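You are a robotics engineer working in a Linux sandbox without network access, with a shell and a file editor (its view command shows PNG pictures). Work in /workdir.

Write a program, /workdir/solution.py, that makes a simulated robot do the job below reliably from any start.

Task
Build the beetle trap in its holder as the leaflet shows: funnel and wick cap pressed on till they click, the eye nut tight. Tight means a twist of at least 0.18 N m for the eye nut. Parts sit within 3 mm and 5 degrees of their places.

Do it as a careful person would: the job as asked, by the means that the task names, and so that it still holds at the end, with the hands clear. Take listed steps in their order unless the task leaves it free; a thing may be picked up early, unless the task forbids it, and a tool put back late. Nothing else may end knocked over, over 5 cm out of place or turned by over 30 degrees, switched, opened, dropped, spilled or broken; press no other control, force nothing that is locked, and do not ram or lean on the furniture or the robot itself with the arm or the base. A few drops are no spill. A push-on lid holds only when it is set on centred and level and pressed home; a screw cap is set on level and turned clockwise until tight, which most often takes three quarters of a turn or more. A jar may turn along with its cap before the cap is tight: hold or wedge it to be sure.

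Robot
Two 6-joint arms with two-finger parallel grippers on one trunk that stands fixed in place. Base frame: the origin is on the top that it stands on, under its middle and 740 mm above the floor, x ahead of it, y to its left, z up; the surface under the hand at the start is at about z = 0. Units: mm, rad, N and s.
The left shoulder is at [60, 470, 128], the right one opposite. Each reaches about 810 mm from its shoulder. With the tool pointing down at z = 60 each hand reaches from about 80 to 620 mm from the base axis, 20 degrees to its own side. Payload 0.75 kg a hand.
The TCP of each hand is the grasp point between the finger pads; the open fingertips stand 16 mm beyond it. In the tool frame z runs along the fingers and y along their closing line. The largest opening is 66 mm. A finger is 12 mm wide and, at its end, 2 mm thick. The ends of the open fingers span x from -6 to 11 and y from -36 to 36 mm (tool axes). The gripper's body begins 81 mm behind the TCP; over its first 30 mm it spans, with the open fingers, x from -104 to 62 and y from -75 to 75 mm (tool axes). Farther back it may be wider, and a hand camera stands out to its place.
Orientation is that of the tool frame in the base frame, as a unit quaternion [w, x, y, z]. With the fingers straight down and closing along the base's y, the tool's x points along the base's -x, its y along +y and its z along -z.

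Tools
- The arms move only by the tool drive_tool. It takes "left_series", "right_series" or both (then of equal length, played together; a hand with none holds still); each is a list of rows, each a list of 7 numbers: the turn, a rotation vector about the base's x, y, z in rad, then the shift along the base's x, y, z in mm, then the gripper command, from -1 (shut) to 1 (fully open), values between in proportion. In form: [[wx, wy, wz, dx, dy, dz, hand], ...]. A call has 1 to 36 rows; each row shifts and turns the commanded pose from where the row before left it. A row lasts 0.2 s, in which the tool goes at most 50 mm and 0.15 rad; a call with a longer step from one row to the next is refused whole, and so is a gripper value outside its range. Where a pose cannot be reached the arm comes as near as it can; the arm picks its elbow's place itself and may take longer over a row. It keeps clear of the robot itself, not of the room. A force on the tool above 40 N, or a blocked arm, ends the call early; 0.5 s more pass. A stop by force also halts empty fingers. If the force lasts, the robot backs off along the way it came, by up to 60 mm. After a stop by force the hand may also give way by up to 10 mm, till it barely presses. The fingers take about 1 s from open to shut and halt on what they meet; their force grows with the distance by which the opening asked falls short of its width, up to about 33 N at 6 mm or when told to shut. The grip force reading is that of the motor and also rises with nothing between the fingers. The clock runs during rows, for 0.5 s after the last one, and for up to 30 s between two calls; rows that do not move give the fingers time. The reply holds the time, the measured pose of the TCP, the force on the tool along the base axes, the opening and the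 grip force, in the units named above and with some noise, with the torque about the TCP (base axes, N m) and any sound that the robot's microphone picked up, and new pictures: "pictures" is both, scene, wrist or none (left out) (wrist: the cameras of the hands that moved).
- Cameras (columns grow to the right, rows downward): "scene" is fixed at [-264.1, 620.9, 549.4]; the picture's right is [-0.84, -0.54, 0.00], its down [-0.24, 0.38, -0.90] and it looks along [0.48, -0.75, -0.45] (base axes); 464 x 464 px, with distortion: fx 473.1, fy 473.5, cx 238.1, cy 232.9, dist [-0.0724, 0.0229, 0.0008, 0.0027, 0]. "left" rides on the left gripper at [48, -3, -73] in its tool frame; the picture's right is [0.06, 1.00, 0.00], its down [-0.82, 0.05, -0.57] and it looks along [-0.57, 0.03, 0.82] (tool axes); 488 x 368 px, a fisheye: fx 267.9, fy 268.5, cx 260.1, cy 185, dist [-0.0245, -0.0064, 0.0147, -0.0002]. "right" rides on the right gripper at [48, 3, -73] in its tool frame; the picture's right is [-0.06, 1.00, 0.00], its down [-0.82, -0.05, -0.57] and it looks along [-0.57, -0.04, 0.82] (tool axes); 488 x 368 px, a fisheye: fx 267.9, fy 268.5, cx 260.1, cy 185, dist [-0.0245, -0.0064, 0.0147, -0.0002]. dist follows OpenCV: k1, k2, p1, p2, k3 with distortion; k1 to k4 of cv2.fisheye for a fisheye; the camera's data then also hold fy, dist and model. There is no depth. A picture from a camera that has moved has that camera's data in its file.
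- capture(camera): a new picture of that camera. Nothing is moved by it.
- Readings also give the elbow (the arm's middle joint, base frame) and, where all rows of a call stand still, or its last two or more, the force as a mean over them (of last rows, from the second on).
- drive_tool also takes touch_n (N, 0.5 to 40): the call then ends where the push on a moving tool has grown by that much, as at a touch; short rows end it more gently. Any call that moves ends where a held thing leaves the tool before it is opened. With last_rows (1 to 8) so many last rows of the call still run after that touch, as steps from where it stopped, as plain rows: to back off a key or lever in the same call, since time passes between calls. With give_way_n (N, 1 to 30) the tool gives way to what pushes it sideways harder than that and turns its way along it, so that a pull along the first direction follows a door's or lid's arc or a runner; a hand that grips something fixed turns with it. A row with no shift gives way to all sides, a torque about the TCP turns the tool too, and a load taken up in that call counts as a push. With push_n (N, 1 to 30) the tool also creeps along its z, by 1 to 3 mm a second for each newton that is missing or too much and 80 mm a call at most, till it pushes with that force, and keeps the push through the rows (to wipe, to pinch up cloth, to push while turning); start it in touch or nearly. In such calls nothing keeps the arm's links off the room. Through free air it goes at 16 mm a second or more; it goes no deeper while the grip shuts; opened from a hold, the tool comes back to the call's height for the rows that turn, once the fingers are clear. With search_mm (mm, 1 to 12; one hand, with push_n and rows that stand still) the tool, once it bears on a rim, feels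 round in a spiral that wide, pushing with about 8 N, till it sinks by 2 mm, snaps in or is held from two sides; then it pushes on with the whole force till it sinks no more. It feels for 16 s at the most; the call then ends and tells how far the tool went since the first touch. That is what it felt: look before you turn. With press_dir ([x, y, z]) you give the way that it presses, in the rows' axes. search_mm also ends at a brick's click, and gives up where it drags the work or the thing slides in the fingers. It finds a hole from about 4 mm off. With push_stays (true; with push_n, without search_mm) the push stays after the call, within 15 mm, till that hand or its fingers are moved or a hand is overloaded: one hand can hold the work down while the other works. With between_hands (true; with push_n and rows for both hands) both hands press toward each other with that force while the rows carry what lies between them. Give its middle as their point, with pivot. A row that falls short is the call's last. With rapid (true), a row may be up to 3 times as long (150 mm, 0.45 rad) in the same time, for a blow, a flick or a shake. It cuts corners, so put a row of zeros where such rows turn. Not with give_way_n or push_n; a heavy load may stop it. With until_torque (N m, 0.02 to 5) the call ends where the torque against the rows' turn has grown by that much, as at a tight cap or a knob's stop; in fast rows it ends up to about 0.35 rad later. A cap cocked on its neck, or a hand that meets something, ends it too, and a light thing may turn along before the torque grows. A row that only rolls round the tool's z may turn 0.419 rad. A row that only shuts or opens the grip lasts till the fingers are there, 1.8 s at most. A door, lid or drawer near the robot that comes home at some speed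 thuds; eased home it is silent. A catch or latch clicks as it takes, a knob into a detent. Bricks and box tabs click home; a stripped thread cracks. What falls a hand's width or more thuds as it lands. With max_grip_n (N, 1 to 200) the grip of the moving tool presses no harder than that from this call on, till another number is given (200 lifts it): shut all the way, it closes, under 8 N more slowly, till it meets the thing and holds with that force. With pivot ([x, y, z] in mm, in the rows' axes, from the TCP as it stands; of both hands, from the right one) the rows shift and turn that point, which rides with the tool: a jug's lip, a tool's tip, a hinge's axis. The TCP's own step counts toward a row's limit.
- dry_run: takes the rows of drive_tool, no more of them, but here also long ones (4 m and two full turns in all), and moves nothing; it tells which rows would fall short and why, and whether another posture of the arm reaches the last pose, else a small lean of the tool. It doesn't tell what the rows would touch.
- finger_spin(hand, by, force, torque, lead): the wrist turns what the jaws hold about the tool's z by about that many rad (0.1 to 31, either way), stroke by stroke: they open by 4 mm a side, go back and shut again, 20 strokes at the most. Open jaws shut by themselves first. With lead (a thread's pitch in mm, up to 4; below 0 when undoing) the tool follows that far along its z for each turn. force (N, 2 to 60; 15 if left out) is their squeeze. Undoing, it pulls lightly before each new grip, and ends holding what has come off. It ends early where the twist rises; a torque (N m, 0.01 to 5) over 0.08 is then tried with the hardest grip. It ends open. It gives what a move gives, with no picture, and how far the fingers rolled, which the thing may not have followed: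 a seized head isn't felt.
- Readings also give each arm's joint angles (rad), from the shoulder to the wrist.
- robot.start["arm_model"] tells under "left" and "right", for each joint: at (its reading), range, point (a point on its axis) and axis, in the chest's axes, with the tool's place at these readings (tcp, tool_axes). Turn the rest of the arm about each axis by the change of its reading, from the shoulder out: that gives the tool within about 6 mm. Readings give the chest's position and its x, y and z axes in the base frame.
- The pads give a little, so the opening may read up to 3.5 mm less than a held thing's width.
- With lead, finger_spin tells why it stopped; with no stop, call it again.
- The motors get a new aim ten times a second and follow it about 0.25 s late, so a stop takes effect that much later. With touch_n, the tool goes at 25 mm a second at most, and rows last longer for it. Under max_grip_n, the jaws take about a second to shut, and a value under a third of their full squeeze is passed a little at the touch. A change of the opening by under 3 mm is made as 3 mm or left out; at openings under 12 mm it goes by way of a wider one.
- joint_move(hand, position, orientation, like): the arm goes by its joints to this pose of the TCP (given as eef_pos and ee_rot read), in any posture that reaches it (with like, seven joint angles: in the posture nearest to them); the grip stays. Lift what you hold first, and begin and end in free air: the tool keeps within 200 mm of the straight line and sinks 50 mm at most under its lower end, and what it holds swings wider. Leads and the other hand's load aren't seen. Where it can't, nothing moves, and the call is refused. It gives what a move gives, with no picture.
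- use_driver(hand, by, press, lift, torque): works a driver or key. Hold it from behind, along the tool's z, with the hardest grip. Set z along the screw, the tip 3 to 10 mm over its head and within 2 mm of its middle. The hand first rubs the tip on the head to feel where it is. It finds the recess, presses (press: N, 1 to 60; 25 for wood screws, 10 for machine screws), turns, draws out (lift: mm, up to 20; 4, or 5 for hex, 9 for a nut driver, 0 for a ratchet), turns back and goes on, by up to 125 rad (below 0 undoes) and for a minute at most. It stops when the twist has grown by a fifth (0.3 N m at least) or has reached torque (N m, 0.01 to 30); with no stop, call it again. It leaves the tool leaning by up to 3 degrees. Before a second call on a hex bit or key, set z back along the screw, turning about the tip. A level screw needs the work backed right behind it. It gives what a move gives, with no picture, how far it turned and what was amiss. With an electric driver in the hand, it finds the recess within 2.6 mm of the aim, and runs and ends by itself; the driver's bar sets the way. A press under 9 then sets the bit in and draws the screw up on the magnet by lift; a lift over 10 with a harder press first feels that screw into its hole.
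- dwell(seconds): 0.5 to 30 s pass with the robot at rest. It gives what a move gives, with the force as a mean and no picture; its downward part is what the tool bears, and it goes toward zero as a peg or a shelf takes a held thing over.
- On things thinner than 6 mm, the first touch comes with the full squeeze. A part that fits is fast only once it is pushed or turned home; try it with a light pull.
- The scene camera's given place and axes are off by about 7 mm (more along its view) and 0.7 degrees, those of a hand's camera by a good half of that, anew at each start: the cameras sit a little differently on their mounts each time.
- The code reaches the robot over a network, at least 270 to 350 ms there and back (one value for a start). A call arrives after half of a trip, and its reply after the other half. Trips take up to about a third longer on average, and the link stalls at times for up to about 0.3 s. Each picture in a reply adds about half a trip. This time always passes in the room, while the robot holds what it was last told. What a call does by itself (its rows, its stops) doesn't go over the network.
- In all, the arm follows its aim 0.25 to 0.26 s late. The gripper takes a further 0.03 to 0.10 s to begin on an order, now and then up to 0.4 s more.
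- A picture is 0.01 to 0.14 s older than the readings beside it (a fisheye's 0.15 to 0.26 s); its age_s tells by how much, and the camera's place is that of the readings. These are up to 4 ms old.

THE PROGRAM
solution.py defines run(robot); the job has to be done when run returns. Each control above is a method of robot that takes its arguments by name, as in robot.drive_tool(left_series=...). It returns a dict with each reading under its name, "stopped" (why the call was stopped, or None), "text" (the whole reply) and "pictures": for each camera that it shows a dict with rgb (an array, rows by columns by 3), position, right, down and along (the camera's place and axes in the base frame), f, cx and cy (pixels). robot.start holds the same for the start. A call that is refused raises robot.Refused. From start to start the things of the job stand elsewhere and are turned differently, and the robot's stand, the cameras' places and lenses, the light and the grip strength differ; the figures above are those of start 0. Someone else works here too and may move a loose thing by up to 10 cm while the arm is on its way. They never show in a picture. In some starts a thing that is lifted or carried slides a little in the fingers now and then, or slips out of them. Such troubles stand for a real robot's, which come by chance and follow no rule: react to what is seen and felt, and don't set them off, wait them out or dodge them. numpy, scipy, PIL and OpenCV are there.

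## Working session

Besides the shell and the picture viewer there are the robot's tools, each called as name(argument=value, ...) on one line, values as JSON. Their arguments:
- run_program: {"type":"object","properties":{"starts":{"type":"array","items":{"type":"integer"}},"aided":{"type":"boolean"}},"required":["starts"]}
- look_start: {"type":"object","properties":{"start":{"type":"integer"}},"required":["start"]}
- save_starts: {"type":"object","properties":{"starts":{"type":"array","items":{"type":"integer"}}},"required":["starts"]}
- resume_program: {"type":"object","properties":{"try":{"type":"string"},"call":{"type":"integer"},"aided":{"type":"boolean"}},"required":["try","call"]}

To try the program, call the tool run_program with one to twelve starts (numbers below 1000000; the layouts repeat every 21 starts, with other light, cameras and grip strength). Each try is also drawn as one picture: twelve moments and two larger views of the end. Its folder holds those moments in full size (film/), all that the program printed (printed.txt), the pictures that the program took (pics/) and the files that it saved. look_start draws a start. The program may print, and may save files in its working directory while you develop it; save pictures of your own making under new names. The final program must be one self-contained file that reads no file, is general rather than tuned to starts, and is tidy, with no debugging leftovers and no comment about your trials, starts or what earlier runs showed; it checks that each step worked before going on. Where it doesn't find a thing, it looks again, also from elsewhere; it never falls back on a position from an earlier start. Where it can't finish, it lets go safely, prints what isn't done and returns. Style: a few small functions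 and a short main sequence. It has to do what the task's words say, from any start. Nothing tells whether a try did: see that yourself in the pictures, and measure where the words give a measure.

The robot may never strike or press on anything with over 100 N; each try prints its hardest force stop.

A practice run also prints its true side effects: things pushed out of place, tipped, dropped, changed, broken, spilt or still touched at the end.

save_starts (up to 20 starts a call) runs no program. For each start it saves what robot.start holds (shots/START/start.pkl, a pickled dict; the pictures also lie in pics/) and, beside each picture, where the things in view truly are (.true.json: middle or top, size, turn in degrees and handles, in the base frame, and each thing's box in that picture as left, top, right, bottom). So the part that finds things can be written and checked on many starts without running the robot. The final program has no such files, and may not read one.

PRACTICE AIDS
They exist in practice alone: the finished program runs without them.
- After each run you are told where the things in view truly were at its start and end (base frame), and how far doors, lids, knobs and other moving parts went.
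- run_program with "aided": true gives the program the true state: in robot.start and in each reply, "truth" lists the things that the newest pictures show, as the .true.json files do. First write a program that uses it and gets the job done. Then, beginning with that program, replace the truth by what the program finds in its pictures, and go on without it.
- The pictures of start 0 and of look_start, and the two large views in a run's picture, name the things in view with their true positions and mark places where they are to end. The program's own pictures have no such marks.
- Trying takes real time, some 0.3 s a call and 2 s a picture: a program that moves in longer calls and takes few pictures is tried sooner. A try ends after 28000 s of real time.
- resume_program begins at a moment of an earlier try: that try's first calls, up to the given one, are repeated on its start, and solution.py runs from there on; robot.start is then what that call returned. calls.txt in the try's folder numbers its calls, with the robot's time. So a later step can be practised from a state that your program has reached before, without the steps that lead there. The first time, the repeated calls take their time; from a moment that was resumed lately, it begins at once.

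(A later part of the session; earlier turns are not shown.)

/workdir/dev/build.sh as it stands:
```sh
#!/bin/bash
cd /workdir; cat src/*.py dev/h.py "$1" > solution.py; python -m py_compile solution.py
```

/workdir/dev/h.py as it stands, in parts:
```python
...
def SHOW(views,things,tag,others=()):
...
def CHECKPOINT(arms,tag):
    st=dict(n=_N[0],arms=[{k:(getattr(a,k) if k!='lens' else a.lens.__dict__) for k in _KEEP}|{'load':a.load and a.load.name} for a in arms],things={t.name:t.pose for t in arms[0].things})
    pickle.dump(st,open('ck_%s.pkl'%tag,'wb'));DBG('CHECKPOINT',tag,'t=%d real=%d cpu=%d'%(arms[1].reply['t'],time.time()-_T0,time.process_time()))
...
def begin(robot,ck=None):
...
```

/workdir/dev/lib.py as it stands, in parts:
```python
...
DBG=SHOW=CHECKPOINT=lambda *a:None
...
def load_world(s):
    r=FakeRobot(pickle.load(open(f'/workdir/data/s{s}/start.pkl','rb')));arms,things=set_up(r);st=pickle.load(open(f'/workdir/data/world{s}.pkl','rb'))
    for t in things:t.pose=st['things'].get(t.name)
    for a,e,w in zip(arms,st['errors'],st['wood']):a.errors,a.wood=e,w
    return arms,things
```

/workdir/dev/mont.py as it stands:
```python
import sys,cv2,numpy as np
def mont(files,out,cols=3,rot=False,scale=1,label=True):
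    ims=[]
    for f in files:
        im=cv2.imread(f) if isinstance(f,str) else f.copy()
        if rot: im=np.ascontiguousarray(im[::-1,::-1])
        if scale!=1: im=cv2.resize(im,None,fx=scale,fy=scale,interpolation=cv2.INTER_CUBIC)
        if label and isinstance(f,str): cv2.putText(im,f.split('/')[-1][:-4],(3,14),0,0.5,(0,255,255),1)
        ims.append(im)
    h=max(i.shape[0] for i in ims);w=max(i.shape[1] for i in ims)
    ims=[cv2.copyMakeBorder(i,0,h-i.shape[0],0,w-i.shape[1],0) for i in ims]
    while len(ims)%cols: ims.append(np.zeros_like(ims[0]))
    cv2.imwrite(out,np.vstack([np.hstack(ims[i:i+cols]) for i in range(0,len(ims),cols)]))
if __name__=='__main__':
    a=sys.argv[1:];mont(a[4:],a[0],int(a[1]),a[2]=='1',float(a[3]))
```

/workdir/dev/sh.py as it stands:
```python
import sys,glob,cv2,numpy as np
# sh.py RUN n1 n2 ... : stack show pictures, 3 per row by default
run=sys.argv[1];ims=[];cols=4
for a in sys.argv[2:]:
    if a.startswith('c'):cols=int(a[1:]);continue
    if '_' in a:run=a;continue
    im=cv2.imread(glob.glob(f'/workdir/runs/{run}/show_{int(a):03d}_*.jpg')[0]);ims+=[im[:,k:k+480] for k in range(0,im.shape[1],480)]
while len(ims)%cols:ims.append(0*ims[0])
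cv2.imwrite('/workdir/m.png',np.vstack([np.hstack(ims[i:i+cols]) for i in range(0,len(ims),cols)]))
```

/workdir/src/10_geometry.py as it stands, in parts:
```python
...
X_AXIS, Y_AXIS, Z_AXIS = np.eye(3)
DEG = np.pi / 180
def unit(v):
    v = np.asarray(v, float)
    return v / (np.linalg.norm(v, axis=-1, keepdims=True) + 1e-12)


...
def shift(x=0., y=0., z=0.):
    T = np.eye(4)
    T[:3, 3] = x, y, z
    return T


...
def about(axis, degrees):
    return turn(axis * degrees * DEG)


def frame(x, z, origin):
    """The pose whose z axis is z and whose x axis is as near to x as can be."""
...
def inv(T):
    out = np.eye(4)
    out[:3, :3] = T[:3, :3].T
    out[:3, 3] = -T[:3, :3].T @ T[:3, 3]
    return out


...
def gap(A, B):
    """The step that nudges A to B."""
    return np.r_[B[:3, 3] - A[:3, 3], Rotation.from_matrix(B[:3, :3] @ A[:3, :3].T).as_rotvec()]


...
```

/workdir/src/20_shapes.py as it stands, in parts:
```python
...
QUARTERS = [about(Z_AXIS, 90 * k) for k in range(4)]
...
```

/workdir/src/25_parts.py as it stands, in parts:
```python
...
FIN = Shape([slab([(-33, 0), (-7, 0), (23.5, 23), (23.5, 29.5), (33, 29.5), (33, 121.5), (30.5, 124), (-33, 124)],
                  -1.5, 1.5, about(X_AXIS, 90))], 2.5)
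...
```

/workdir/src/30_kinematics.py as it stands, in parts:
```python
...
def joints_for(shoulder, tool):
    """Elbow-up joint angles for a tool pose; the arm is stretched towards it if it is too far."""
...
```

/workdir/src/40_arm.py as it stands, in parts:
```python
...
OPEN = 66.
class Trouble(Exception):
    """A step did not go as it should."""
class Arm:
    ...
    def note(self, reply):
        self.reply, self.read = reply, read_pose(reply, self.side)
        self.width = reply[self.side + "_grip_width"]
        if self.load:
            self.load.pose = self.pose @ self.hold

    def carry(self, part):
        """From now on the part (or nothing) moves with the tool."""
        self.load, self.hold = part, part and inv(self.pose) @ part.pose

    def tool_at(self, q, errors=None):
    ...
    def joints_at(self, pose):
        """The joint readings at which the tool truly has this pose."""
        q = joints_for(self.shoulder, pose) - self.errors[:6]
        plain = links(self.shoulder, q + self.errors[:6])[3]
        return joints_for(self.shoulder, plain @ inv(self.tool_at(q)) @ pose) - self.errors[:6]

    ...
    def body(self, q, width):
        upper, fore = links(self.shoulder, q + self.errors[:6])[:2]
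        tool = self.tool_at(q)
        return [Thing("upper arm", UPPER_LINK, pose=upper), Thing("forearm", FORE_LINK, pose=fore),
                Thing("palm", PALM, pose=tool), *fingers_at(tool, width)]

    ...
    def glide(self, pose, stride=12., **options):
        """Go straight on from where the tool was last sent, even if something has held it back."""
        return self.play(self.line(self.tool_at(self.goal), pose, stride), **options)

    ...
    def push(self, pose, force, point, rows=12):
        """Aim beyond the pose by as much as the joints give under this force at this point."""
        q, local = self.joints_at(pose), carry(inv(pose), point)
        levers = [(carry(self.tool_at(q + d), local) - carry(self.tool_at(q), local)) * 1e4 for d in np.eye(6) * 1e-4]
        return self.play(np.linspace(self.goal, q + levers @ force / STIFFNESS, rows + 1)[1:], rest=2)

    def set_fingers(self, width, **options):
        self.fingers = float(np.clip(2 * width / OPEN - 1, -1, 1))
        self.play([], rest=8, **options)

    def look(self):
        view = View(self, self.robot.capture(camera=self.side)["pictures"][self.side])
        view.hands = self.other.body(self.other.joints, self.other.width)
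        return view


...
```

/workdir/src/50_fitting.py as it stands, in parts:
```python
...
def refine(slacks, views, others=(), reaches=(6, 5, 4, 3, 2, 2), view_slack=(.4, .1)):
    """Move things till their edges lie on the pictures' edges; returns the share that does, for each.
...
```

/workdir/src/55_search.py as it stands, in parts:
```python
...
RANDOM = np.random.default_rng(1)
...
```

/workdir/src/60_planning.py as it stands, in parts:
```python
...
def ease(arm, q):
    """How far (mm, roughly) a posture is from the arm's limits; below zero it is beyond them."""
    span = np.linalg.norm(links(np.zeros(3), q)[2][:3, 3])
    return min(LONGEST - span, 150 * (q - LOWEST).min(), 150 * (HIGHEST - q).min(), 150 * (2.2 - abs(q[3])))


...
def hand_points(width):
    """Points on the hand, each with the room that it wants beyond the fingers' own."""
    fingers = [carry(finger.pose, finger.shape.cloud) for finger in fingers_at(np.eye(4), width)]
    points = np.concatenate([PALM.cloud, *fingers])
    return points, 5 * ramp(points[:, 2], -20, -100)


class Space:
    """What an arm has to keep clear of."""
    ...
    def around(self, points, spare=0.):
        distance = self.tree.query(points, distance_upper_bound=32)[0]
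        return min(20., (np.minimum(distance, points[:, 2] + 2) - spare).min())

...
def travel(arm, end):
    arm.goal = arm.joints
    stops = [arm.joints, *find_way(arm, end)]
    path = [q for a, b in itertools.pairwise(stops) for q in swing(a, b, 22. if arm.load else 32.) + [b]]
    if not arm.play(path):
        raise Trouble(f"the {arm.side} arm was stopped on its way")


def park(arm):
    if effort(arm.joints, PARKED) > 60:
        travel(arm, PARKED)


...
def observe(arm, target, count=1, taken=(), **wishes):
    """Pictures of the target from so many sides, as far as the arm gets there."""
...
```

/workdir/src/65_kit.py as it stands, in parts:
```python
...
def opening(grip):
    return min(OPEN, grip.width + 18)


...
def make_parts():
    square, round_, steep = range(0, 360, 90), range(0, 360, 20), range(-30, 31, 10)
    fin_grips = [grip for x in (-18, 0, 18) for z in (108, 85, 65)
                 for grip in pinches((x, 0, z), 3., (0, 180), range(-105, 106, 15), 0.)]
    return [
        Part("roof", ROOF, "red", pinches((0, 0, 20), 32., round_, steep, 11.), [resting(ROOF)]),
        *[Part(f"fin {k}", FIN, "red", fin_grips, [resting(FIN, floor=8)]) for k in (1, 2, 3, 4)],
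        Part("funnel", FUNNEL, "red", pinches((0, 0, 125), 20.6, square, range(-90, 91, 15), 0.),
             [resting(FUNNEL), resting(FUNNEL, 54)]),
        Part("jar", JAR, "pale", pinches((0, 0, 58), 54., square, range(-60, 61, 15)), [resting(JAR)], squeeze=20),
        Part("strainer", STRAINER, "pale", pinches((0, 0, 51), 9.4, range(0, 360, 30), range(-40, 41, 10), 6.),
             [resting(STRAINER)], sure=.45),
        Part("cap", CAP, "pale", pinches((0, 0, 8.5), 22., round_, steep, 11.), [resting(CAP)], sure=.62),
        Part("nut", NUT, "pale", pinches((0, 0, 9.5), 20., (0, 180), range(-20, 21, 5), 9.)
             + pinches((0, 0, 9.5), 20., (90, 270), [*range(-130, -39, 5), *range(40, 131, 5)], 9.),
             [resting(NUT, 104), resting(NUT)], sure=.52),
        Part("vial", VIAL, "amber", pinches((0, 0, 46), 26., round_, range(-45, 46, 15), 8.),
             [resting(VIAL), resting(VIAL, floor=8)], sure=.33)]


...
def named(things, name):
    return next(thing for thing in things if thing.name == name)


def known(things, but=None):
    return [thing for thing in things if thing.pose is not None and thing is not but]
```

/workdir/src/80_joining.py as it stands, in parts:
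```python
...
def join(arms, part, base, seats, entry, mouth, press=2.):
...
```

```bash
cd /workdir; cut -c1-220 runs/018_start2/dbg.txt; cut -c1-300 runs/018_start2/printed.txt; python dev/sh.py 018_start2 2 3 4 c4
```

```text
c86 move funnel right True 0.35 1.61
c91 recheck funnel 0.57 [0.8 0.4 0.2 0.4 -0.4 2.4]
c93 take 25 [0.1 0.9 0.3 0.1 -0.2 -0.0]
c94 take 8 [-0.2 0.6 -0.7 0.1 -0.2 -0.0]
c95 take 0 [0.2 -0.4 0.1 0.1 0.2 -0.0]
c96 grip funnel 20.60 20.60 33.40
c107 sight 0.60 0.57 [-2.4 -1.5 1.1 -0.2 0.6 -1.5] [0.1 0.2 0.2 0.1 -0.4 0.6]
c108 above 10 [1.6 0.1 18.7 -0.5 -0.1 -0.1]
c109 above 6 [-0.8 0.1 15.4 -0.0 0.2 0.1]
c110 above 3 [-0.7 -0.2 12.1 -0.0 0.2 0.1]
c111 in [0.2 -0.4 3.2 -0.0 0.1 0.1] [1.2 0.6 5.1]
c112 push 4 [-1.1 -1.5 1.5 -0.2 0.5 0.1] [1.2 2.7 14.3] [-0.2 -0.0 0.0 -0.2 -0.0 0.0 -0.2 -0.0 0.0 -0.2 -0.0 0.0 -0.2 -0.0 0.0 -0.2 -0.0 0.0 -0.2 -0.0 0.0 -0.2 -0.0 0.0 -0.2 -0.0 0.0 -0.2 -0.0 0.0]
c113 push 8 [-1.1 -1.4 1.5 -0.2 0.5 0.1] [3.2 4.9 17.0] [-0.2 -0.1 0.0 -0.2 -0.1 0.0 -0.2 -0.1 0.0 -0.2 -0.1 0.0 -0.2 -0.1 0.0 -0.2 -0.1 0.0 -0.2 -0.1 0.0 -0.2 -0.1 0.0 -0.2 -0.1 0.0 -0.2 -0.1 0.0]
c114 push 12 [-1.1 -1.4 1.4 -0.2 0.5 0.1] [1.7 1.2 16.6] [-0.2 -0.1 0.0 -0.2 -0.1 0.0 -0.2 -0.1 0.0 -0.2 -0.1 0.0 -0.2 -0.1 0.0 -0.2 -0.1 0.0 -0.2 -0.1 0.0 -0.2 -0.1 0.0 -0.2 -0.1 0.0 -0.2 -0.1 0.0]
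c115 push 16 [-0.9 -0.9 1.1 -0.1 0.5 0.1] [4.1 3.6 20.7] [-0.1 -0.0 -0.0 -0.1 -0.0 -0.0 -0.1 -0.0 -0.0 -0.1 -0.0 -0.0 -0.1 -0.0 -0.0 -0.1 -0.0 -0.0 -0.1 -0.0 -0.0 -0.1 -0.0 -0.0 -0.1 -0.0 -0.0 -0.1 -0.0 -0.0]
c116 SOUND heard: snap
c116 push 20 [-0.6 -0.4 0.6 0.1 0.4 0.1] [2.9 2.9 22.9] [-0.2 -0.2 0.0 -0.2 -0.2 0.0 -0.2 -0.2 0.0 -0.2 -0.2 0.0 -0.2 -0.2 0.0 -0.2 -0.2 0.0 -0.2 -0.2 0.0 -0.2 -0.2 0.0 -0.2 -0.2 0.0 -0.2 -0.2 0.0]
c117 push 24 [-0.5 -0.4 0.5 0.1 0.4 0.1] [0.8 1.1 23.4] [-0.2 -0.2 -0.0 -0.2 -0.2 -0.0 -0.2 -0.2 -0.0 -0.2 -0.2 -0.0 -0.2 -0.2 -0.0 -0.2 -0.2 -0.0 -0.2 -0.2 -0.0 -0.2 -0.2 -0.0 -0.2 -0.2 -0.0 -0.2 -0.2 -0.0]
c118 push 28 [-0.5 -0.3 0.5 0.1 0.4 0.1] [2.0 3.9 28.8] [-0.2 -0.2 -0.0 -0.2 -0.2 -0.0 -0.2 -0.2 -0.0 -0.2 -0.2 -0.0 -0.2 -0.2 -0.0 -0.2 -0.2 -0.0 -0.2 -0.2 -0.0 -0.2 -0.2 -0.0 -0.2 -0.2 -0.0 -0.2 -0.2 -0.0]
c119 push 32 [-0.5 -0.3 0.4 0.1 0.4 0.1] [4.9 7.2 36.3] [-0.4 -0.1 -0.0 -0.4 -0.1 -0.0 -0.4 -0.1 -0.0 -0.4 -0.1 -0.0 -0.4 -0.1 -0.0 -0.4 -0.1 -0.0 -0.4 -0.1 -0.0 -0.4 -0.1 -0.0 -0.4 -0.1 -0.0 -0.4 -0.1 -0.0]
c120 eased [0.1 -1.4 1.9 -0.1 0.4 0.1]
c126 sight 0.67 0.47 [0.1 -1.2 -0.1 -0.8 -0.1 0.7] [0.4 -0.2 0.6 -0.1 -0.3 0.3]
c126 off [-0.0 -0.2 1.2 0.6 0.2 0.5]
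c135 seated 0.70 0.65 [-0.3 -0.6 -0.6 1.7 0.1 1.3]
c135 CHECKPOINT funnel t=403 real=316 cpu=8
```

View /workdir/m.png

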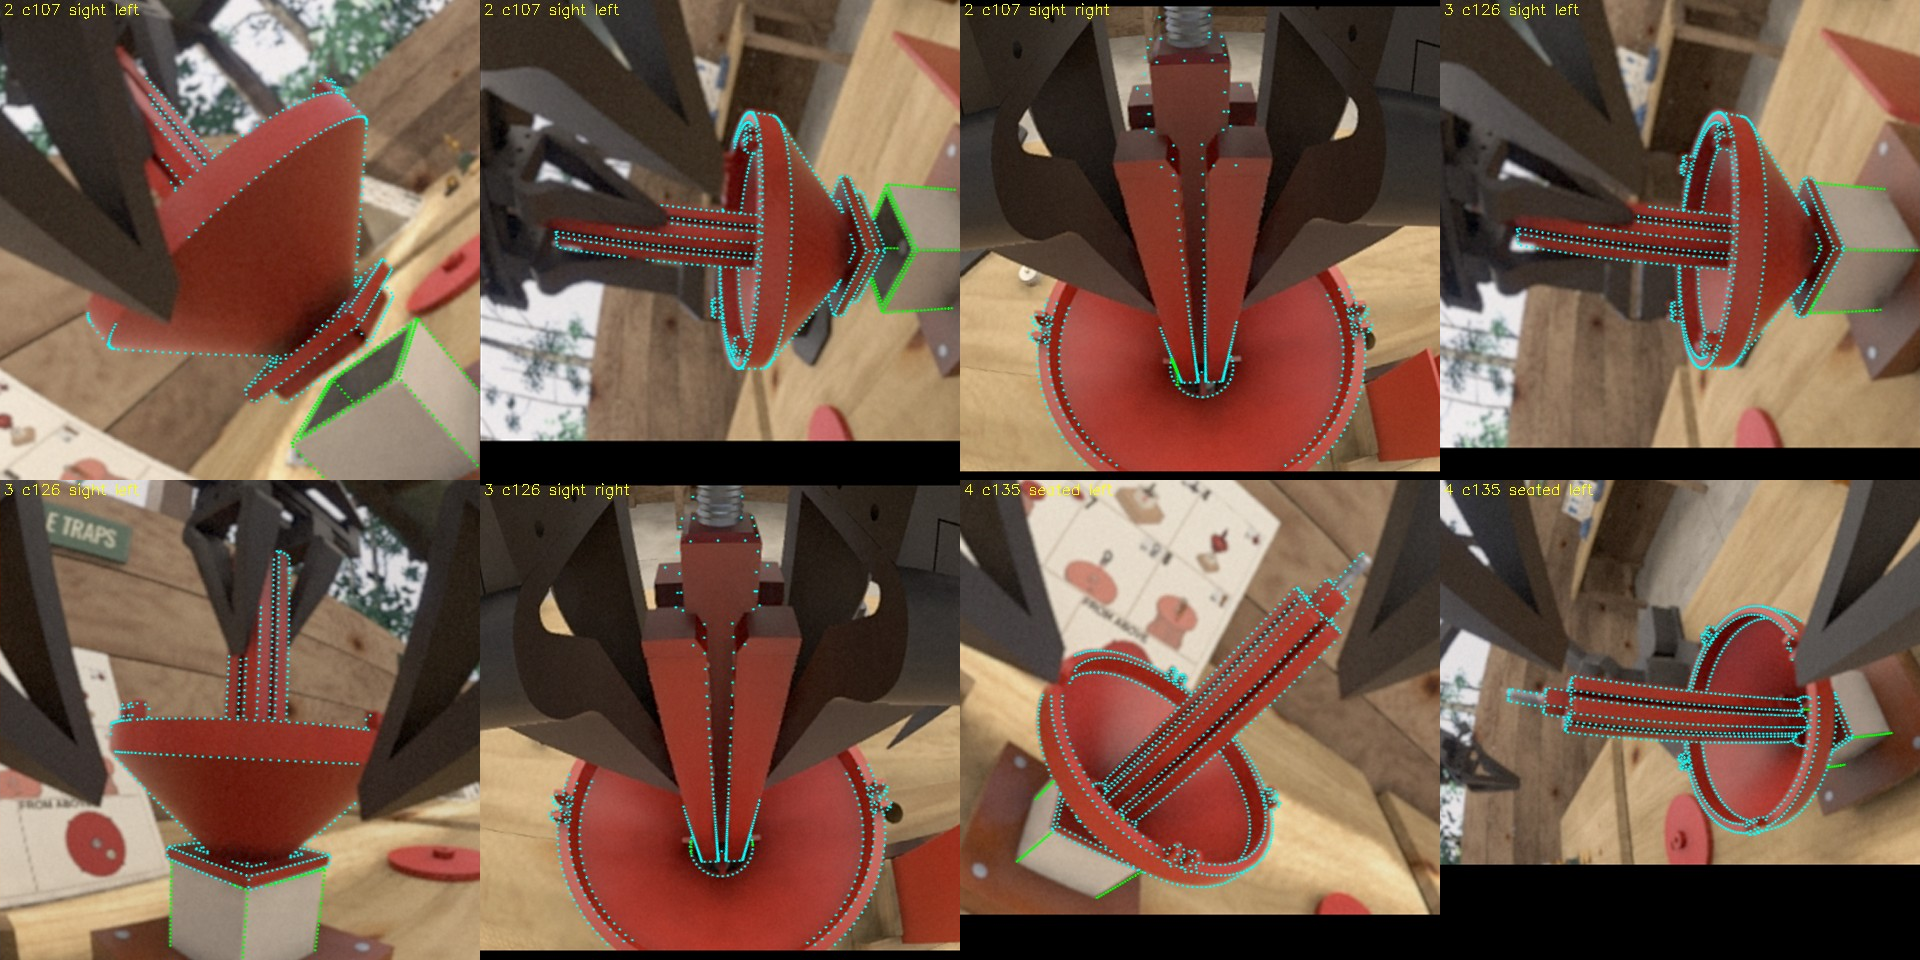

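```bash
cd /workdir && cat > src/75_handling.py <<'E'


# ---------------------------------------------------------------- planning a part's way to its seat
# A way is the list of a part's poses from free air to where it is left.

APPROACH = 70.
Move = collections.namedtuple("Move", "arm grip way")


def down_to(pose):
    return [shift(z=50) @ pose, pose]


def slant(tool):
    return np.arccos(np.clip(-tool[2, 2], -1, 1)) / DEG


def hands_meet(giver, taker):
    """Whether two hands are in each other's way as one takes a part over from the other."""
    clouds = [np.concatenate([carry(grip.pose @ shift(z=-back), hand_points(opening(grip))[0]) for back in (0, 35)])
              for grip in (giver, taker)]
    return cKDTree(clouds[0]).query(clouds[1], distance_upper_bound=12)[0].min() < 12


class Planner:
    """Chooses arms and grips that move a part with the most room to spare."""

    def __init__(self, arms, part):
        self.arms, self.part, self.rooms = arms, part, {}
        self.spaces = {arm: Space(arm, [part], alone=True) for arm in arms}

    def room(self, arm, grip, way):
        """Room for a hand that holds the part along the way, and comes or goes at its end."""
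        key = arm, id(grip), np.array(way).tobytes()
        if key not in self.rooms:
            tools = [pose @ grip.pose for pose in way]
            tools += [tools[-1] @ shift(z=-back) for back in (APPROACH / 2, APPROACH)]
            self.rooms[key] = self.spaces[arm].room(tools, opening(grip)) if slant(tools[-1]) < 110 else -1.
        return self.rooms[key]

    def moves(self, start, ways):
        """Feasible moves with their costs and merits, the cheapest first; start or ways may be None."""
        options = []
        for arm, grip, way in itertools.product(self.arms, self.part.grips, ways or [None]):
            legs = ([] if way is None else [way]) + ([] if start is None else [down_to(start)])
            cost = grip.cost + sum(slant(leg[-1] @ grip.pose) for leg in legs) / 40 + (arm.side == "left")
            options.append((cost, legs, Move(arm, grip, way)))
        for cost, legs, move in sorted(options, key=lambda option: option[0]):
            if all(self.room(move.arm, move.grip, leg) > 1.5 for leg in legs):
                yield cost, min(7., *(self.room(move.arm, move.grip, leg) for leg in legs)) - cost, move

    def best(self, start, ways):
        best = -np.inf, None
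        for cost, merit, move in self.moves(start, ways):
            if 7 - cost <= best[0]:
                break
            best = max(best, (merit, move), key=lambda b: b[0])
        return best[1]

    def free_places(self):
        for _ in range(150):
            stand = self.part.stands[RANDOM.integers(len(self.part.stands))]
            pose = shift(*RANDOM.uniform([130, -400], [480, 120])) @ about(Z_AXIS, RANDOM.uniform(0, 360)) @ stand
            if self.spaces[self.arms[0]].tree.query(carry(pose, self.part.shape.cloud))[0].min() > 35:
                yield pose

    def over_table(self, ways):
        """The first of the moves that lead to one of the ways by setting the part down in between."""
        for _ in range(2):
            places = (pose for pose in self.free_places() if next(self.moves(pose, ways), None))
            ways = [down_to(pose) for pose in itertools.islice(places, 12)]
            move = ways and self.best(self.part.pose, ways)
            if move or not ways:
                return move

    def meeting(self, giver, taker):
        """A pose in the air where one hand can take the part from the other, or None."""
        if giver.arm is taker.arm or hands_meet(giver.grip, taker.grip):
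            return None
        a, b = giver.grip.pose[:3, 2], taker.grip.pose[:3, 2]
        own, across = inv(frame(a - b, a + b, self.part.shape.middle)), taker.arm.shoulder - giver.arm.shoulder
        poses = [frame(unit(across) + RANDOM.normal(size=3) * .3, [.3, 0, -1] + RANDOM.normal(size=3) * .4,
                       RANDOM.uniform([200, -100, 170], [420, 150, 330])) @ own for _ in range(150)]
        eases = [min(ease(move.arm, joints_for(move.arm.shoulder, pose @ move.grip.pose)) for move in (giver, taker))
                 for pose in poses]
        for k in np.argsort(eases)[::-1][:25]:
            load = carry(poses[k], self.part.shape.cloud)
            if eases[k] > 25 and self.spaces[giver.arm].around(load) > 19 and all(
                    self.room(move.arm, move.grip, [poses[k]]) > 14 for move in (giver, taker)):
                return poses[k]

    def relay(self, ways):
        """Moves from hand to hand through the air, the last along one of the ways; or None."""
        givers, takers = (sorted(self.moves(*ends), key=lambda m: -m[1])[:40]
                          for ends in ((self.part.pose, None), (None, ways)))
        for (*_, giver), (*_, taker) in sorted(itertools.product(givers, takers), key=lambda p: -p[0][1] - p[1][1]):
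            pose = self.meeting(giver, taker)
            if pose is not None:
                return [giver._replace(way=[pose]), taker]


# ---------------------------------------------------------------- taking things and setting them down

def holds(arm, width):
    return max(width - 5, .6) < arm.width < width + 2.5


def recheck(arm, part, slack):
    """Look if the part is still where it was thought to be, and correct its pose."""
    view, before = arm.look(), part.pose
    support = refine({part: slack}, [view], known(arm.things), (10, 8, 6, 4, 3, 2, 2), (.2, .05))[part]
    DBG("recheck", part.name, support, gap(before, part.pose))
    SHOW([view], [part], "recheck")
    if support < .3:
        part.pose = before
        raise Trouble(f"the {part.name} is not where it was")


def grasp(arm, part, grip, slack):
    arm.set_fingers(OPEN)
    travel(arm, arm.joints_at(part.pose @ grip.pose @ shift(z=-APPROACH)))
    recheck(arm, part, slack)
    arm.set_fingers(opening(grip))
    for back in (25, 8, 0):
        if not arm.move(part.pose @ grip.pose @ shift(z=-back)):
            raise Trouble(f"the hand met something near the {part.name}")
    DBG("take", gap(part.pose @ grip.pose, arm.pose))
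    arm.set_fingers(0., max_grip_n=part.squeeze)
    DBG("grip", part.name, arm.width, grip.width, arm.reply[arm.side + "_gripper_force"])
    if not holds(arm, grip.width):
        raise Trouble(f"the hand missed the {part.name}")


def take(arm, part, grip):
    park(arm.other)
    grasp(arm, part, grip, (4, .5, .7, 4))
    arm.carry(part, grip)
    arm.glide(shift(z=50) @ arm.pose)


def take_over(arm, grip, pose):
    giver, part = arm.other, arm.other.load
    travel(giver, giver.joints_at(pose @ inv(giver.hold)))
    grasp(arm, part, grip, (4, 4, 2, 2))
    let_go(giver)
    giver.move(giver.pose @ shift(z=-35))
    arm.carry(part, grip)


def let_go(arm):
    """Open the fingers a little and draw them back."""
    arm.set_fingers(arm.width + 12)
    arm.carry(None)
    arm.move(arm.pose @ shift(z=-30))


def set_down(arm, pose):
    part, tool = arm.load, pose @ inv(arm.hold)
    travel(arm, arm.joints_at(shift(z=50) @ tool))
    for height in (15, 5):
        arm.move(shift(z=height) @ tool)
    arm.glide(shift(z=-1.5) @ tool, 3.)
    DBG("set down", gap(tool, arm.pose))
    let_go(arm)
    part.pose = pose


def fetch(arms, part, ways):
    """Get the part into a hand that can bring it along one of the ways; returns that move."""
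    for _ in range(3):
        planner = Planner(arms, part)
        move = planner.best(part.pose, ways)
        moves = [move] if move else part.shape is FIN and planner.relay(ways)
        if moves:
            DBG("moves", part.name, *[(m.arm.side, round(slant(m.way[-1] @ m.grip.pose))) for m in moves])
            take(moves[0].arm, part, moves[0].grip)
            for giver, taker in itertools.pairwise(moves):
                take_over(taker.arm, taker.grip, giver.way[-1])
            return moves[-1]
        move = planner.over_table(ways)
        if not move:
            break
        DBG("over table", part.name, move.arm.side)
        take(move.arm, part, move.grip)
        set_down(move.arm, move.way[-1])
    raise Trouble(f"no hand can bring the {part.name} to its place")
E
python - <<'E'
p='/workdir/src/40_arm.py';s=open(p).read()
s=s.replace('''    def carry(self, part):
        """From now on the part (or nothing) moves with the tool."""
        self.load, self.hold = part, part and inv(self.pose) @ part.pose
''','''    def carry(self, part, grip=None):
        """From now on the part (or nothing) moves with the tool, in this grip or else as it lies."""
        self.load, self.hold = part, part and (inv(grip.pose) if grip else inv(self.pose) @ part.pose)
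        self.note(self.reply)
''')
open(p,'w').write(s)
E
cat > dev/p2.py <<'E'
exec(open('/workdir/dev/lib.py').read())
for s in eval(sys.argv[1]):
    arms,things=load_world(s);N=lambda n:named(things,n);msg=[]
    H=N('holder').pose;H=H@min(QUARTERS,key=lambda Q:-(H@Q)[0,0]);N('jar').pose=H@shift(z=8);N('strainer').pose=H@shift(z=11);F=N('funnel').pose=H@shift(z=74.5)
    for k,Q in enumerate(QUARTERS,1):
        t0=time.time();f=N(f'fin {k}');P=Planner(arms,f);seat=F@Q@shift(38,0,42.5)
        for name,way in (('top',[seat@shift(2.5,0,141),seat@shift(z=70),seat]),('low',[seat@shift(18,0,40),seat@shift(z=25),seat])):
            m=P.best(f.pose,[way]);moves=[m] if m else P.relay([way])
            if moves:break
        msg.append('f%d %s '%(k,name)+(' '.join('%s%d>%d(%d,%d)'%(m.arm.side[0].upper(),slant(f.pose@m.grip.pose),slant(m.way[-1]@m.grip.pose),*m.grip.pose[[0,2],3]) for m in moves) if moves else 'FAIL')+' %ds'%(time.time()-t0));f.pose=seat
    print(s,*msg,sep=' | ',flush=True)
E
export OMP_NUM_THREADS=1 OPENBLAS_NUM_THREADS=1; (timeout 550 python dev/p2.py "[0,2,3,4,5,7]" & timeout 550 python dev/p2.py "[1,10,11,12,18,19]"; wait)
```

```text
1 | f1 top R45>44(-15,110) 1s | f2 top L29>29(2,63) 0s | f3 top L15>38(-15,108) R44>44(2,62) 5s | f4 top L0>55(-15,108) R59>60(1,62) 5s
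0 | f1 low L44>44(-15,110) 5s | f2 top L30>30(2,106) 0s | f3 top L14>51(-15,108) R45>44(2,62) 4s | f4 top L14>59(-15,108) R45>44(2,62) 5s
2 | f1 top R30>29(15,106) 0s | f2 top R30>29(15,106) 1s | f3 top L0>48(-15,108) R59>59(1,62) 4s | f4 top L15>61(-15,108) R44>44(2,62) 5s
10 | f1 top L14>16(20,84) R45>45(-15,110) 3s | f2 top L29>30(2,83) 0s | f3 top L15>61(-15,108) R44>45(2,62) 4s | f4 top L15>35(-15,108) R44>44(2,62) 5s
3 | f1 top R60>60(19,110) 2s | f2 top L29>29(2,83) 0s | f3 top L15>46(-15,108) R44>45(2,62) 4s | f4 top L15>32(-15,108) R44>45(2,62) 5s
11 | f1 top L14>36(20,84) R45>44(-15,110) 5s | f2 top L29>30(20,63) 0s | f3 top L15>37(-15,108) R44>44(2,62) 6s | f4 top L15>49(-15,108) R44>44(2,62) 6s
12 | f1 top R59>59(19,110) 2s | f2 top L30>30(20,63) 1s | f3 top L14>23(-15,108) R45>44(2,62) 5s | f4 top L14>46(-15,108) R45>44(2,62) 5s
4 | f1 top L14>37(20,84) R45>44(-15,110) 4s | f2 low L29>30(2,63) 6s | f3 top L15>30(-15,108) R44>44(2,62) 5s | f4 top L15>54(-15,108) R44>44(2,62) 5s
18 | f1 top R29>29(15,106) 1s | f2 low FAIL 6s | f3 top L14>44(-15,108) R45>44(2,62) 5s | f4 top L14>35(-15,108) R45>44(2,62) 5s
5 | f1 top R44>44(15,105) 1s | f2 low L30>30(-2,66) 6s | f3 top L14>34(-15,108) R45>44(2,62) 5s | f4 top L14>57(-15,108) R45>44(2,62) 5s
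19 | f1 top R59>59(19,110) 1s | f2 top L45>45(2,62) 0s | f3 top L14>50(-15,108) R45>44(2,62) 5s | f4 top L14>51(-15,108) R45>44(2,62) 6s
7 | f1 low L44>44(-15,110) 5s | f2 top L30>29(2,83) 0s | f3 top L14>35(-15,108) R45>44(2,62) 4s | f4 top L14>55(-15,108) R45>45(2,62) 5s
```

```bash
cd /workdir && cat > src/80_joining.py <<'E'


# ---------------------------------------------------------------- joining parts

class Joint:
    """A held part on its way to its seat on the base."""

    def __init__(self, arm, base, seat):
        self.arm, self.part, self.base, self.seat = arm, arm.load, base, seat

    def tool_at(self, offset):
        return self.base.pose @ self.seat @ offset @ inv(self.arm.hold)

    @property
    def offset(self):
        return inv(self.base.pose @ self.seat) @ self.part.pose

    def sight(self, spot, count=2, **wishes):
        """Measure in fresh pictures of that spot of the base how part and base lie to each other."""
        arm, before = self.arm, self.part.pose
        views = [*observe(arm.other, carry(self.base.pose, spot), count, **wishes), arm.look()]
        others, base_before = known(arm.things) + arm.body(arm.joints, arm.width)[2:], self.base.pose
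        support = refine({self.part: (4, 4, 3, 3), self.base: (2, 1, 1, 1)}, views, others,
                         (12, 10, 8, 6, 4, 3, 2, 2), (1.5, .3))
        DBG("sight", *support.values(), gap(before, self.part.pose), gap(base_before, self.base.pose))
        SHOW(views, [self.part, self.base], "sight", others)
        arm.carry(self.part)

    def follow(self, offsets, stride=3.):
        """Go through these offsets from the seat, as long as nothing holds the part up."""
        for offset in offsets:
            self.arm.move(self.tool_at(offset), stride)
            DBG("follow", offset[:3, 3], gap(offset, self.offset), self.arm.reply[self.arm.side + "_wrist_force"])
            if self.offset[2, 3] > offset[2, 3] + 4:
                return False
        return True

    def press(self, force):
        self.arm.push(self.tool_at(shift()), -force * self.base.pose[:3, 2], self.part.pose[:3, 3], 3 + int(force / 2))
        DBG("press", force, gap(shift(), self.offset), self.arm.reply[self.arm.side + "_wrist_force"])
E
sed -i 's/for z in (108, 85, 65)/for z in (108, 85, 65, 48)/' src/65_kit.py
cat > dev/r4.py <<'E'
def run(robot):
    arms,things=begin(robot,'018_start2/ck_funnel.pkl');N=lambda n:named(things,n)
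    try:
        base=N('funnel');Q0=min(QUARTERS,key=lambda Q:-(base.pose@Q)[0,0]);base.pose=base.pose@Q0
        for k,Q in zip((4,3,2,1),QUARTERS):
            part=N(f'fin {k}');seat=Q@shift(38,0,42.5);S=base.pose@seat
            move=fetch(arms,part,[[S@shift(2.5,0,141),S@shift(z=70),S]]);arm=move.arm
            joint=Joint(arm,base,seat)
            travel(arm,arm.joints_at(joint.tool_at(shift(10,0,141))));arm.move(joint.tool_at(shift(5,0,137)))
            joint.sight(carry(Q,(10,0,170)),distance=170)
            ok=joint.follow([shift(3,0,135),shift(2.7,0,132),shift(2.5,0,129),shift(2.5,0,118)])
            ok=ok and joint.follow([shift(1.5,0,70),shift(.5,0,20)],6) and joint.follow([shift(0,0,11)]) and joint.follow([shift(0,0,0)])
            if ok:joint.press(3)
            joint.sight(carry(Q,(50,0,90)),1,distance=170);DBG('off',gap(shift(),joint.offset))
            if not ok:break
            let_go(arm);arm.move(arm.pose@shift(z=-35))
            views=observe(arm.other,part.middle,2,distance=200)
            support=refine({part:(3,3,2,2),base:(2,1,1,1)},views,known(things)+arm.body(arm.joints,arm.width),(12,10,8,6,4,3,2,2),(1.5,.3))
            DBG('seated',*support.values(),gap(shift(),joint.offset));SHOW(views,[part,base],'seated',known(things))
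            CHECKPOINT(arms,f'fin{k}')
    except Exception:DBG(traceback.format_exc())
E
dev/build.sh dev/r4.py
```

```text
(no output)
```

resume_program(try="018_start2", call=135)

```text
start 2: the program ran to its end; ended at 418 s after 0 calls; force stops 0; side effects: none; picture: runs/019_start2/film.png
truly, at the start (base frame, mm): catch jar middle [174.0, -129.0, 38.0], turned 69.0 degrees; drain strainer middle [359.0, 244.0, 29.0], turned -9.0 degrees; trap fin middle [331.0, 122.0, 70.0], turned 2.0 degrees; trap fin middle [332.0, 77.0, 70.0], turned 2.0 degrees; trap fin middle [334.0, 32.0, 70.0], turned 2.0 degrees; trap fin middle [335.0, -13.0, 70.0], turned 2.0 degrees; trap roof middle [304.0, -524.0, 12.0], turned -41.0 degrees; lure vial middle [105.0, -19.0, 30.0], turned -98.0 degrees; trap funnel middle [290.0, -310.0, 99.0], turned -90.0 degrees; eye nut middle [467.0, -287.0, 8.0], turned 43.0 degrees; wick cap middle [163.0, -321.0, 10.0], turned 110.0 degrees
truly, at the end (base frame, mm): catch jar middle [290.0, -139.0, 46.0], turned -90.0 degrees; trap fin middle [331.0, 122.0, 70.0], turned 2.0 degrees; trap fin middle [332.0, 77.0, 70.0], turned 2.0 degrees; trap fin middle [334.0, 32.0, 70.0], turned 2.0 degrees; trap fin middle [335.0, -13.0, 70.0], turned 2.0 degrees; trap roof middle [304.0, -524.0, 12.0], turned -41.0 degrees; lure vial middle [105.0, -19.0, 30.0], turned -98.0 degrees; trap funnel middle [290.0, -139.0, 174.0], turned 91.0 degrees; eye nut middle [467.0, -287.0, 8.0], turned 43.0 degrees; wick cap middle [163.0, -321.0, 10.0], turned 110.0 degrees; fin rack middle [309.0, 54.0, 22.0], turned -88.0 degrees; trap leaflet middle [563.0, -16.0, 133.0], turned -80.0 degrees
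```

```bash
cd /workdir && cut -c1-200 runs/019_start2/dbg.txt; head -3 runs/018_start2/calls.txt; tail -2 runs/018_start2/calls.txt
```

```text
c135 Traceback (most recent call last):
  File "solution.py", line 1378, in run
    move=fetch(arms,part,[[S@shift(2.5,0,141),S@shift(z=70),S]]);arm=move.arm
  File "solution.py", line 1252, in fetch
    DBG("moves", part.name, *[(m.arm.side, round(slant(m.way[-1] @ m.grip.pose))) for m in moves])
    ~~~^^^^^^^^^^^^^^^^^^^^^^^^^^^^^^^^^^^^^^^^^^^^^^^^^^^^^^^^^^^^^^^^^^^^^^^^^^^^^^^^^^^^^^^^^^^
  File "solution.py", line 1324, in DBG
    def DBG(*a):print('c%d'%_N[0],*map(_f,a),file=_log,flush=True)
                ~~~~~^^^^^^^^^^^^^^^^^^^^^^^^^^^^^^^^^^^^^^^^^^^^^
  File "solution.py", line 1321, in _f
    if isinstance(a,(np.ndarray,list,tuple)) and np.ndim(a)==1:return '['+' '.join('%.1f'%x for x in a)+']'
                                                                          ~~~~~~~~^^^^^^^^^^^^^^^^^^^^^
  File "solution.py", line 1321, in <genexpr>
    if isinstance(a,(np.ndarray,list,tuple)) and np.ndim(a)==1:return '['+' '.join('%.1f'%x for x in a)+']'
                                                                                   ~~~~~~^~
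TypeError: must be real number, not str

1 2.7 s drive_tool
2 4.6 s drive_tool
3 8.5 s drive_tool
134 417.4 s drive_tool
135 417.7 s capture
```

```bash
cd /workdir && sed -i "s/    if isinstance(a,(np.ndarray,list,tuple)) and np.ndim(a)==1:return/    if isinstance(a,(np.ndarray,list,tuple)) and np.ndim(a)==1 and not any(isinstance(x,str) for x in a):return/" dev/h.py && dev/build.sh dev/r4.py
```

```text
(no output)
```

resume_program(try="018_start2", call=135)

```text
start 2: the program ran to its end; ended at 537 s after 39 calls; force stops 0; side effects: bt fin0 is still touched; bt funnel is still touched; picture: runs/020_start2/film.png
truly, at the start (base frame, mm): catch jar middle [174.0, -129.0, 38.0], turned 69.0 degrees; drain strainer middle [359.0, 244.0, 29.0], turned -9.0 degrees; trap fin middle [331.0, 122.0, 70.0], turned 2.0 degrees; trap fin middle [332.0, 77.0, 70.0], turned 2.0 degrees; trap fin middle [334.0, 32.0, 70.0], turned 2.0 degrees; trap fin middle [335.0, -13.0, 70.0], turned 2.0 degrees; trap roof middle [304.0, -524.0, 12.0], turned -41.0 degrees; lure vial middle [105.0, -19.0, 30.0], turned -98.0 degrees; trap funnel middle [290.0, -310.0, 99.0], turned -90.0 degrees; eye nut middle [467.0, -287.0, 8.0], turned 43.0 degrees; wick cap middle [163.0, -321.0, 10.0], turned 110.0 degrees
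truly, at the end (base frame, mm): catch jar middle [289.0, -140.0, 45.0], turned -90.0 degrees; drain strainer middle [290.0, -140.0, 41.0], turned -180.0 degrees; trap fin middle [332.0, -140.0, 206.0], turned 0.0 degrees; trap fin middle [332.0, 78.0, 70.0], turned 2.0 degrees; trap fin middle [334.0, 33.0, 70.0], turned 2.0 degrees; trap fin middle [335.0, -12.0, 70.0], turned 2.0 degrees; trap roof middle [304.0, -524.0, 12.0], turned -41.0 degrees; lure vial middle [105.0, -19.0, 30.0], turned -98.0 degrees; trap funnel middle [289.0, -140.0, 174.0], turned 90.0 degrees; eye nut middle [467.0, -287.0, 8.0], turned 43.0 degrees; wick cap middle [163.0, -321.0, 10.0], turned 110.0 degrees; fin rack middle [309.0, 55.0, 22.0], turned -88.0 degrees; trap leaflet middle [563.0, -16.0, 133.0], turned -80.0 degrees
```

```bash
cd /workdir && cut -c1-200 runs/020_start2/dbg.txt
```

```text
c135 moves fin 4 ('left', 37) ('right', 45)
c138 recheck fin 4 0.42 [-1.8 0.5 -0.1 -0.1 0.0 -0.3]
c142 take [-0.5 1.3 -3.6 0.1 -0.1 0.2]
c143 grip fin 4 1.80 3.00 32.60
c148 recheck fin 4 0.68 [-2.0 -1.4 1.6 -3.8 0.8 1.7]
c152 take [0.1 -0.5 0.1 -0.1 0.1 -0.0]
c153 grip fin 4 1.80 3.00 33.60
c165 sight 0.79 0.60 [6.0 -0.6 5.7 -0.3 -4.3 -0.0] [0.2 0.8 -0.7 0.4 -0.1 -1.1]
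c166 follow [3.0 0.0 135.0] [0.2 -0.3 2.2 0.1 -0.4 -0.1] [-0.4 2.3 -0.8]
c167 follow [2.7 0.0 132.0] [0.1 -0.2 -0.9 0.0 0.1 -0.2] [2.0 8.1 5.9]
c168 follow [2.5 0.0 129.0] [0.1 -0.8 -2.8 -0.2 0.2 -0.2] [4.1 11.0 6.7]
c169 follow [2.5 0.0 118.0] [-0.1 0.3 -0.1 0.1 0.2 0.2] [3.9 11.9 6.2]
c170 follow [1.5 0.0 70.0] [-0.2 -1.6 0.4 0.0 0.0 -0.1] [3.6 11.2 3.9]
c171 follow [0.5 0.0 20.0] [5.9 1.0 8.3 0.7 -1.4 -0.0] [2.7 4.8 13.9]
c174 sight 0.72 0.64 [-0.4 -0.7 -0.6 -0.4 -0.8 -0.1] [-0.6 -0.5 0.5 -0.2 -0.1 1.0]
c174 off [6.7 -0.2 27.2 0.5 -2.1 -1.1]
```

```bash
cd /workdir && python dev/sh.py 020_start2 1 2 3 4 c4
```

```text
(no output)
```

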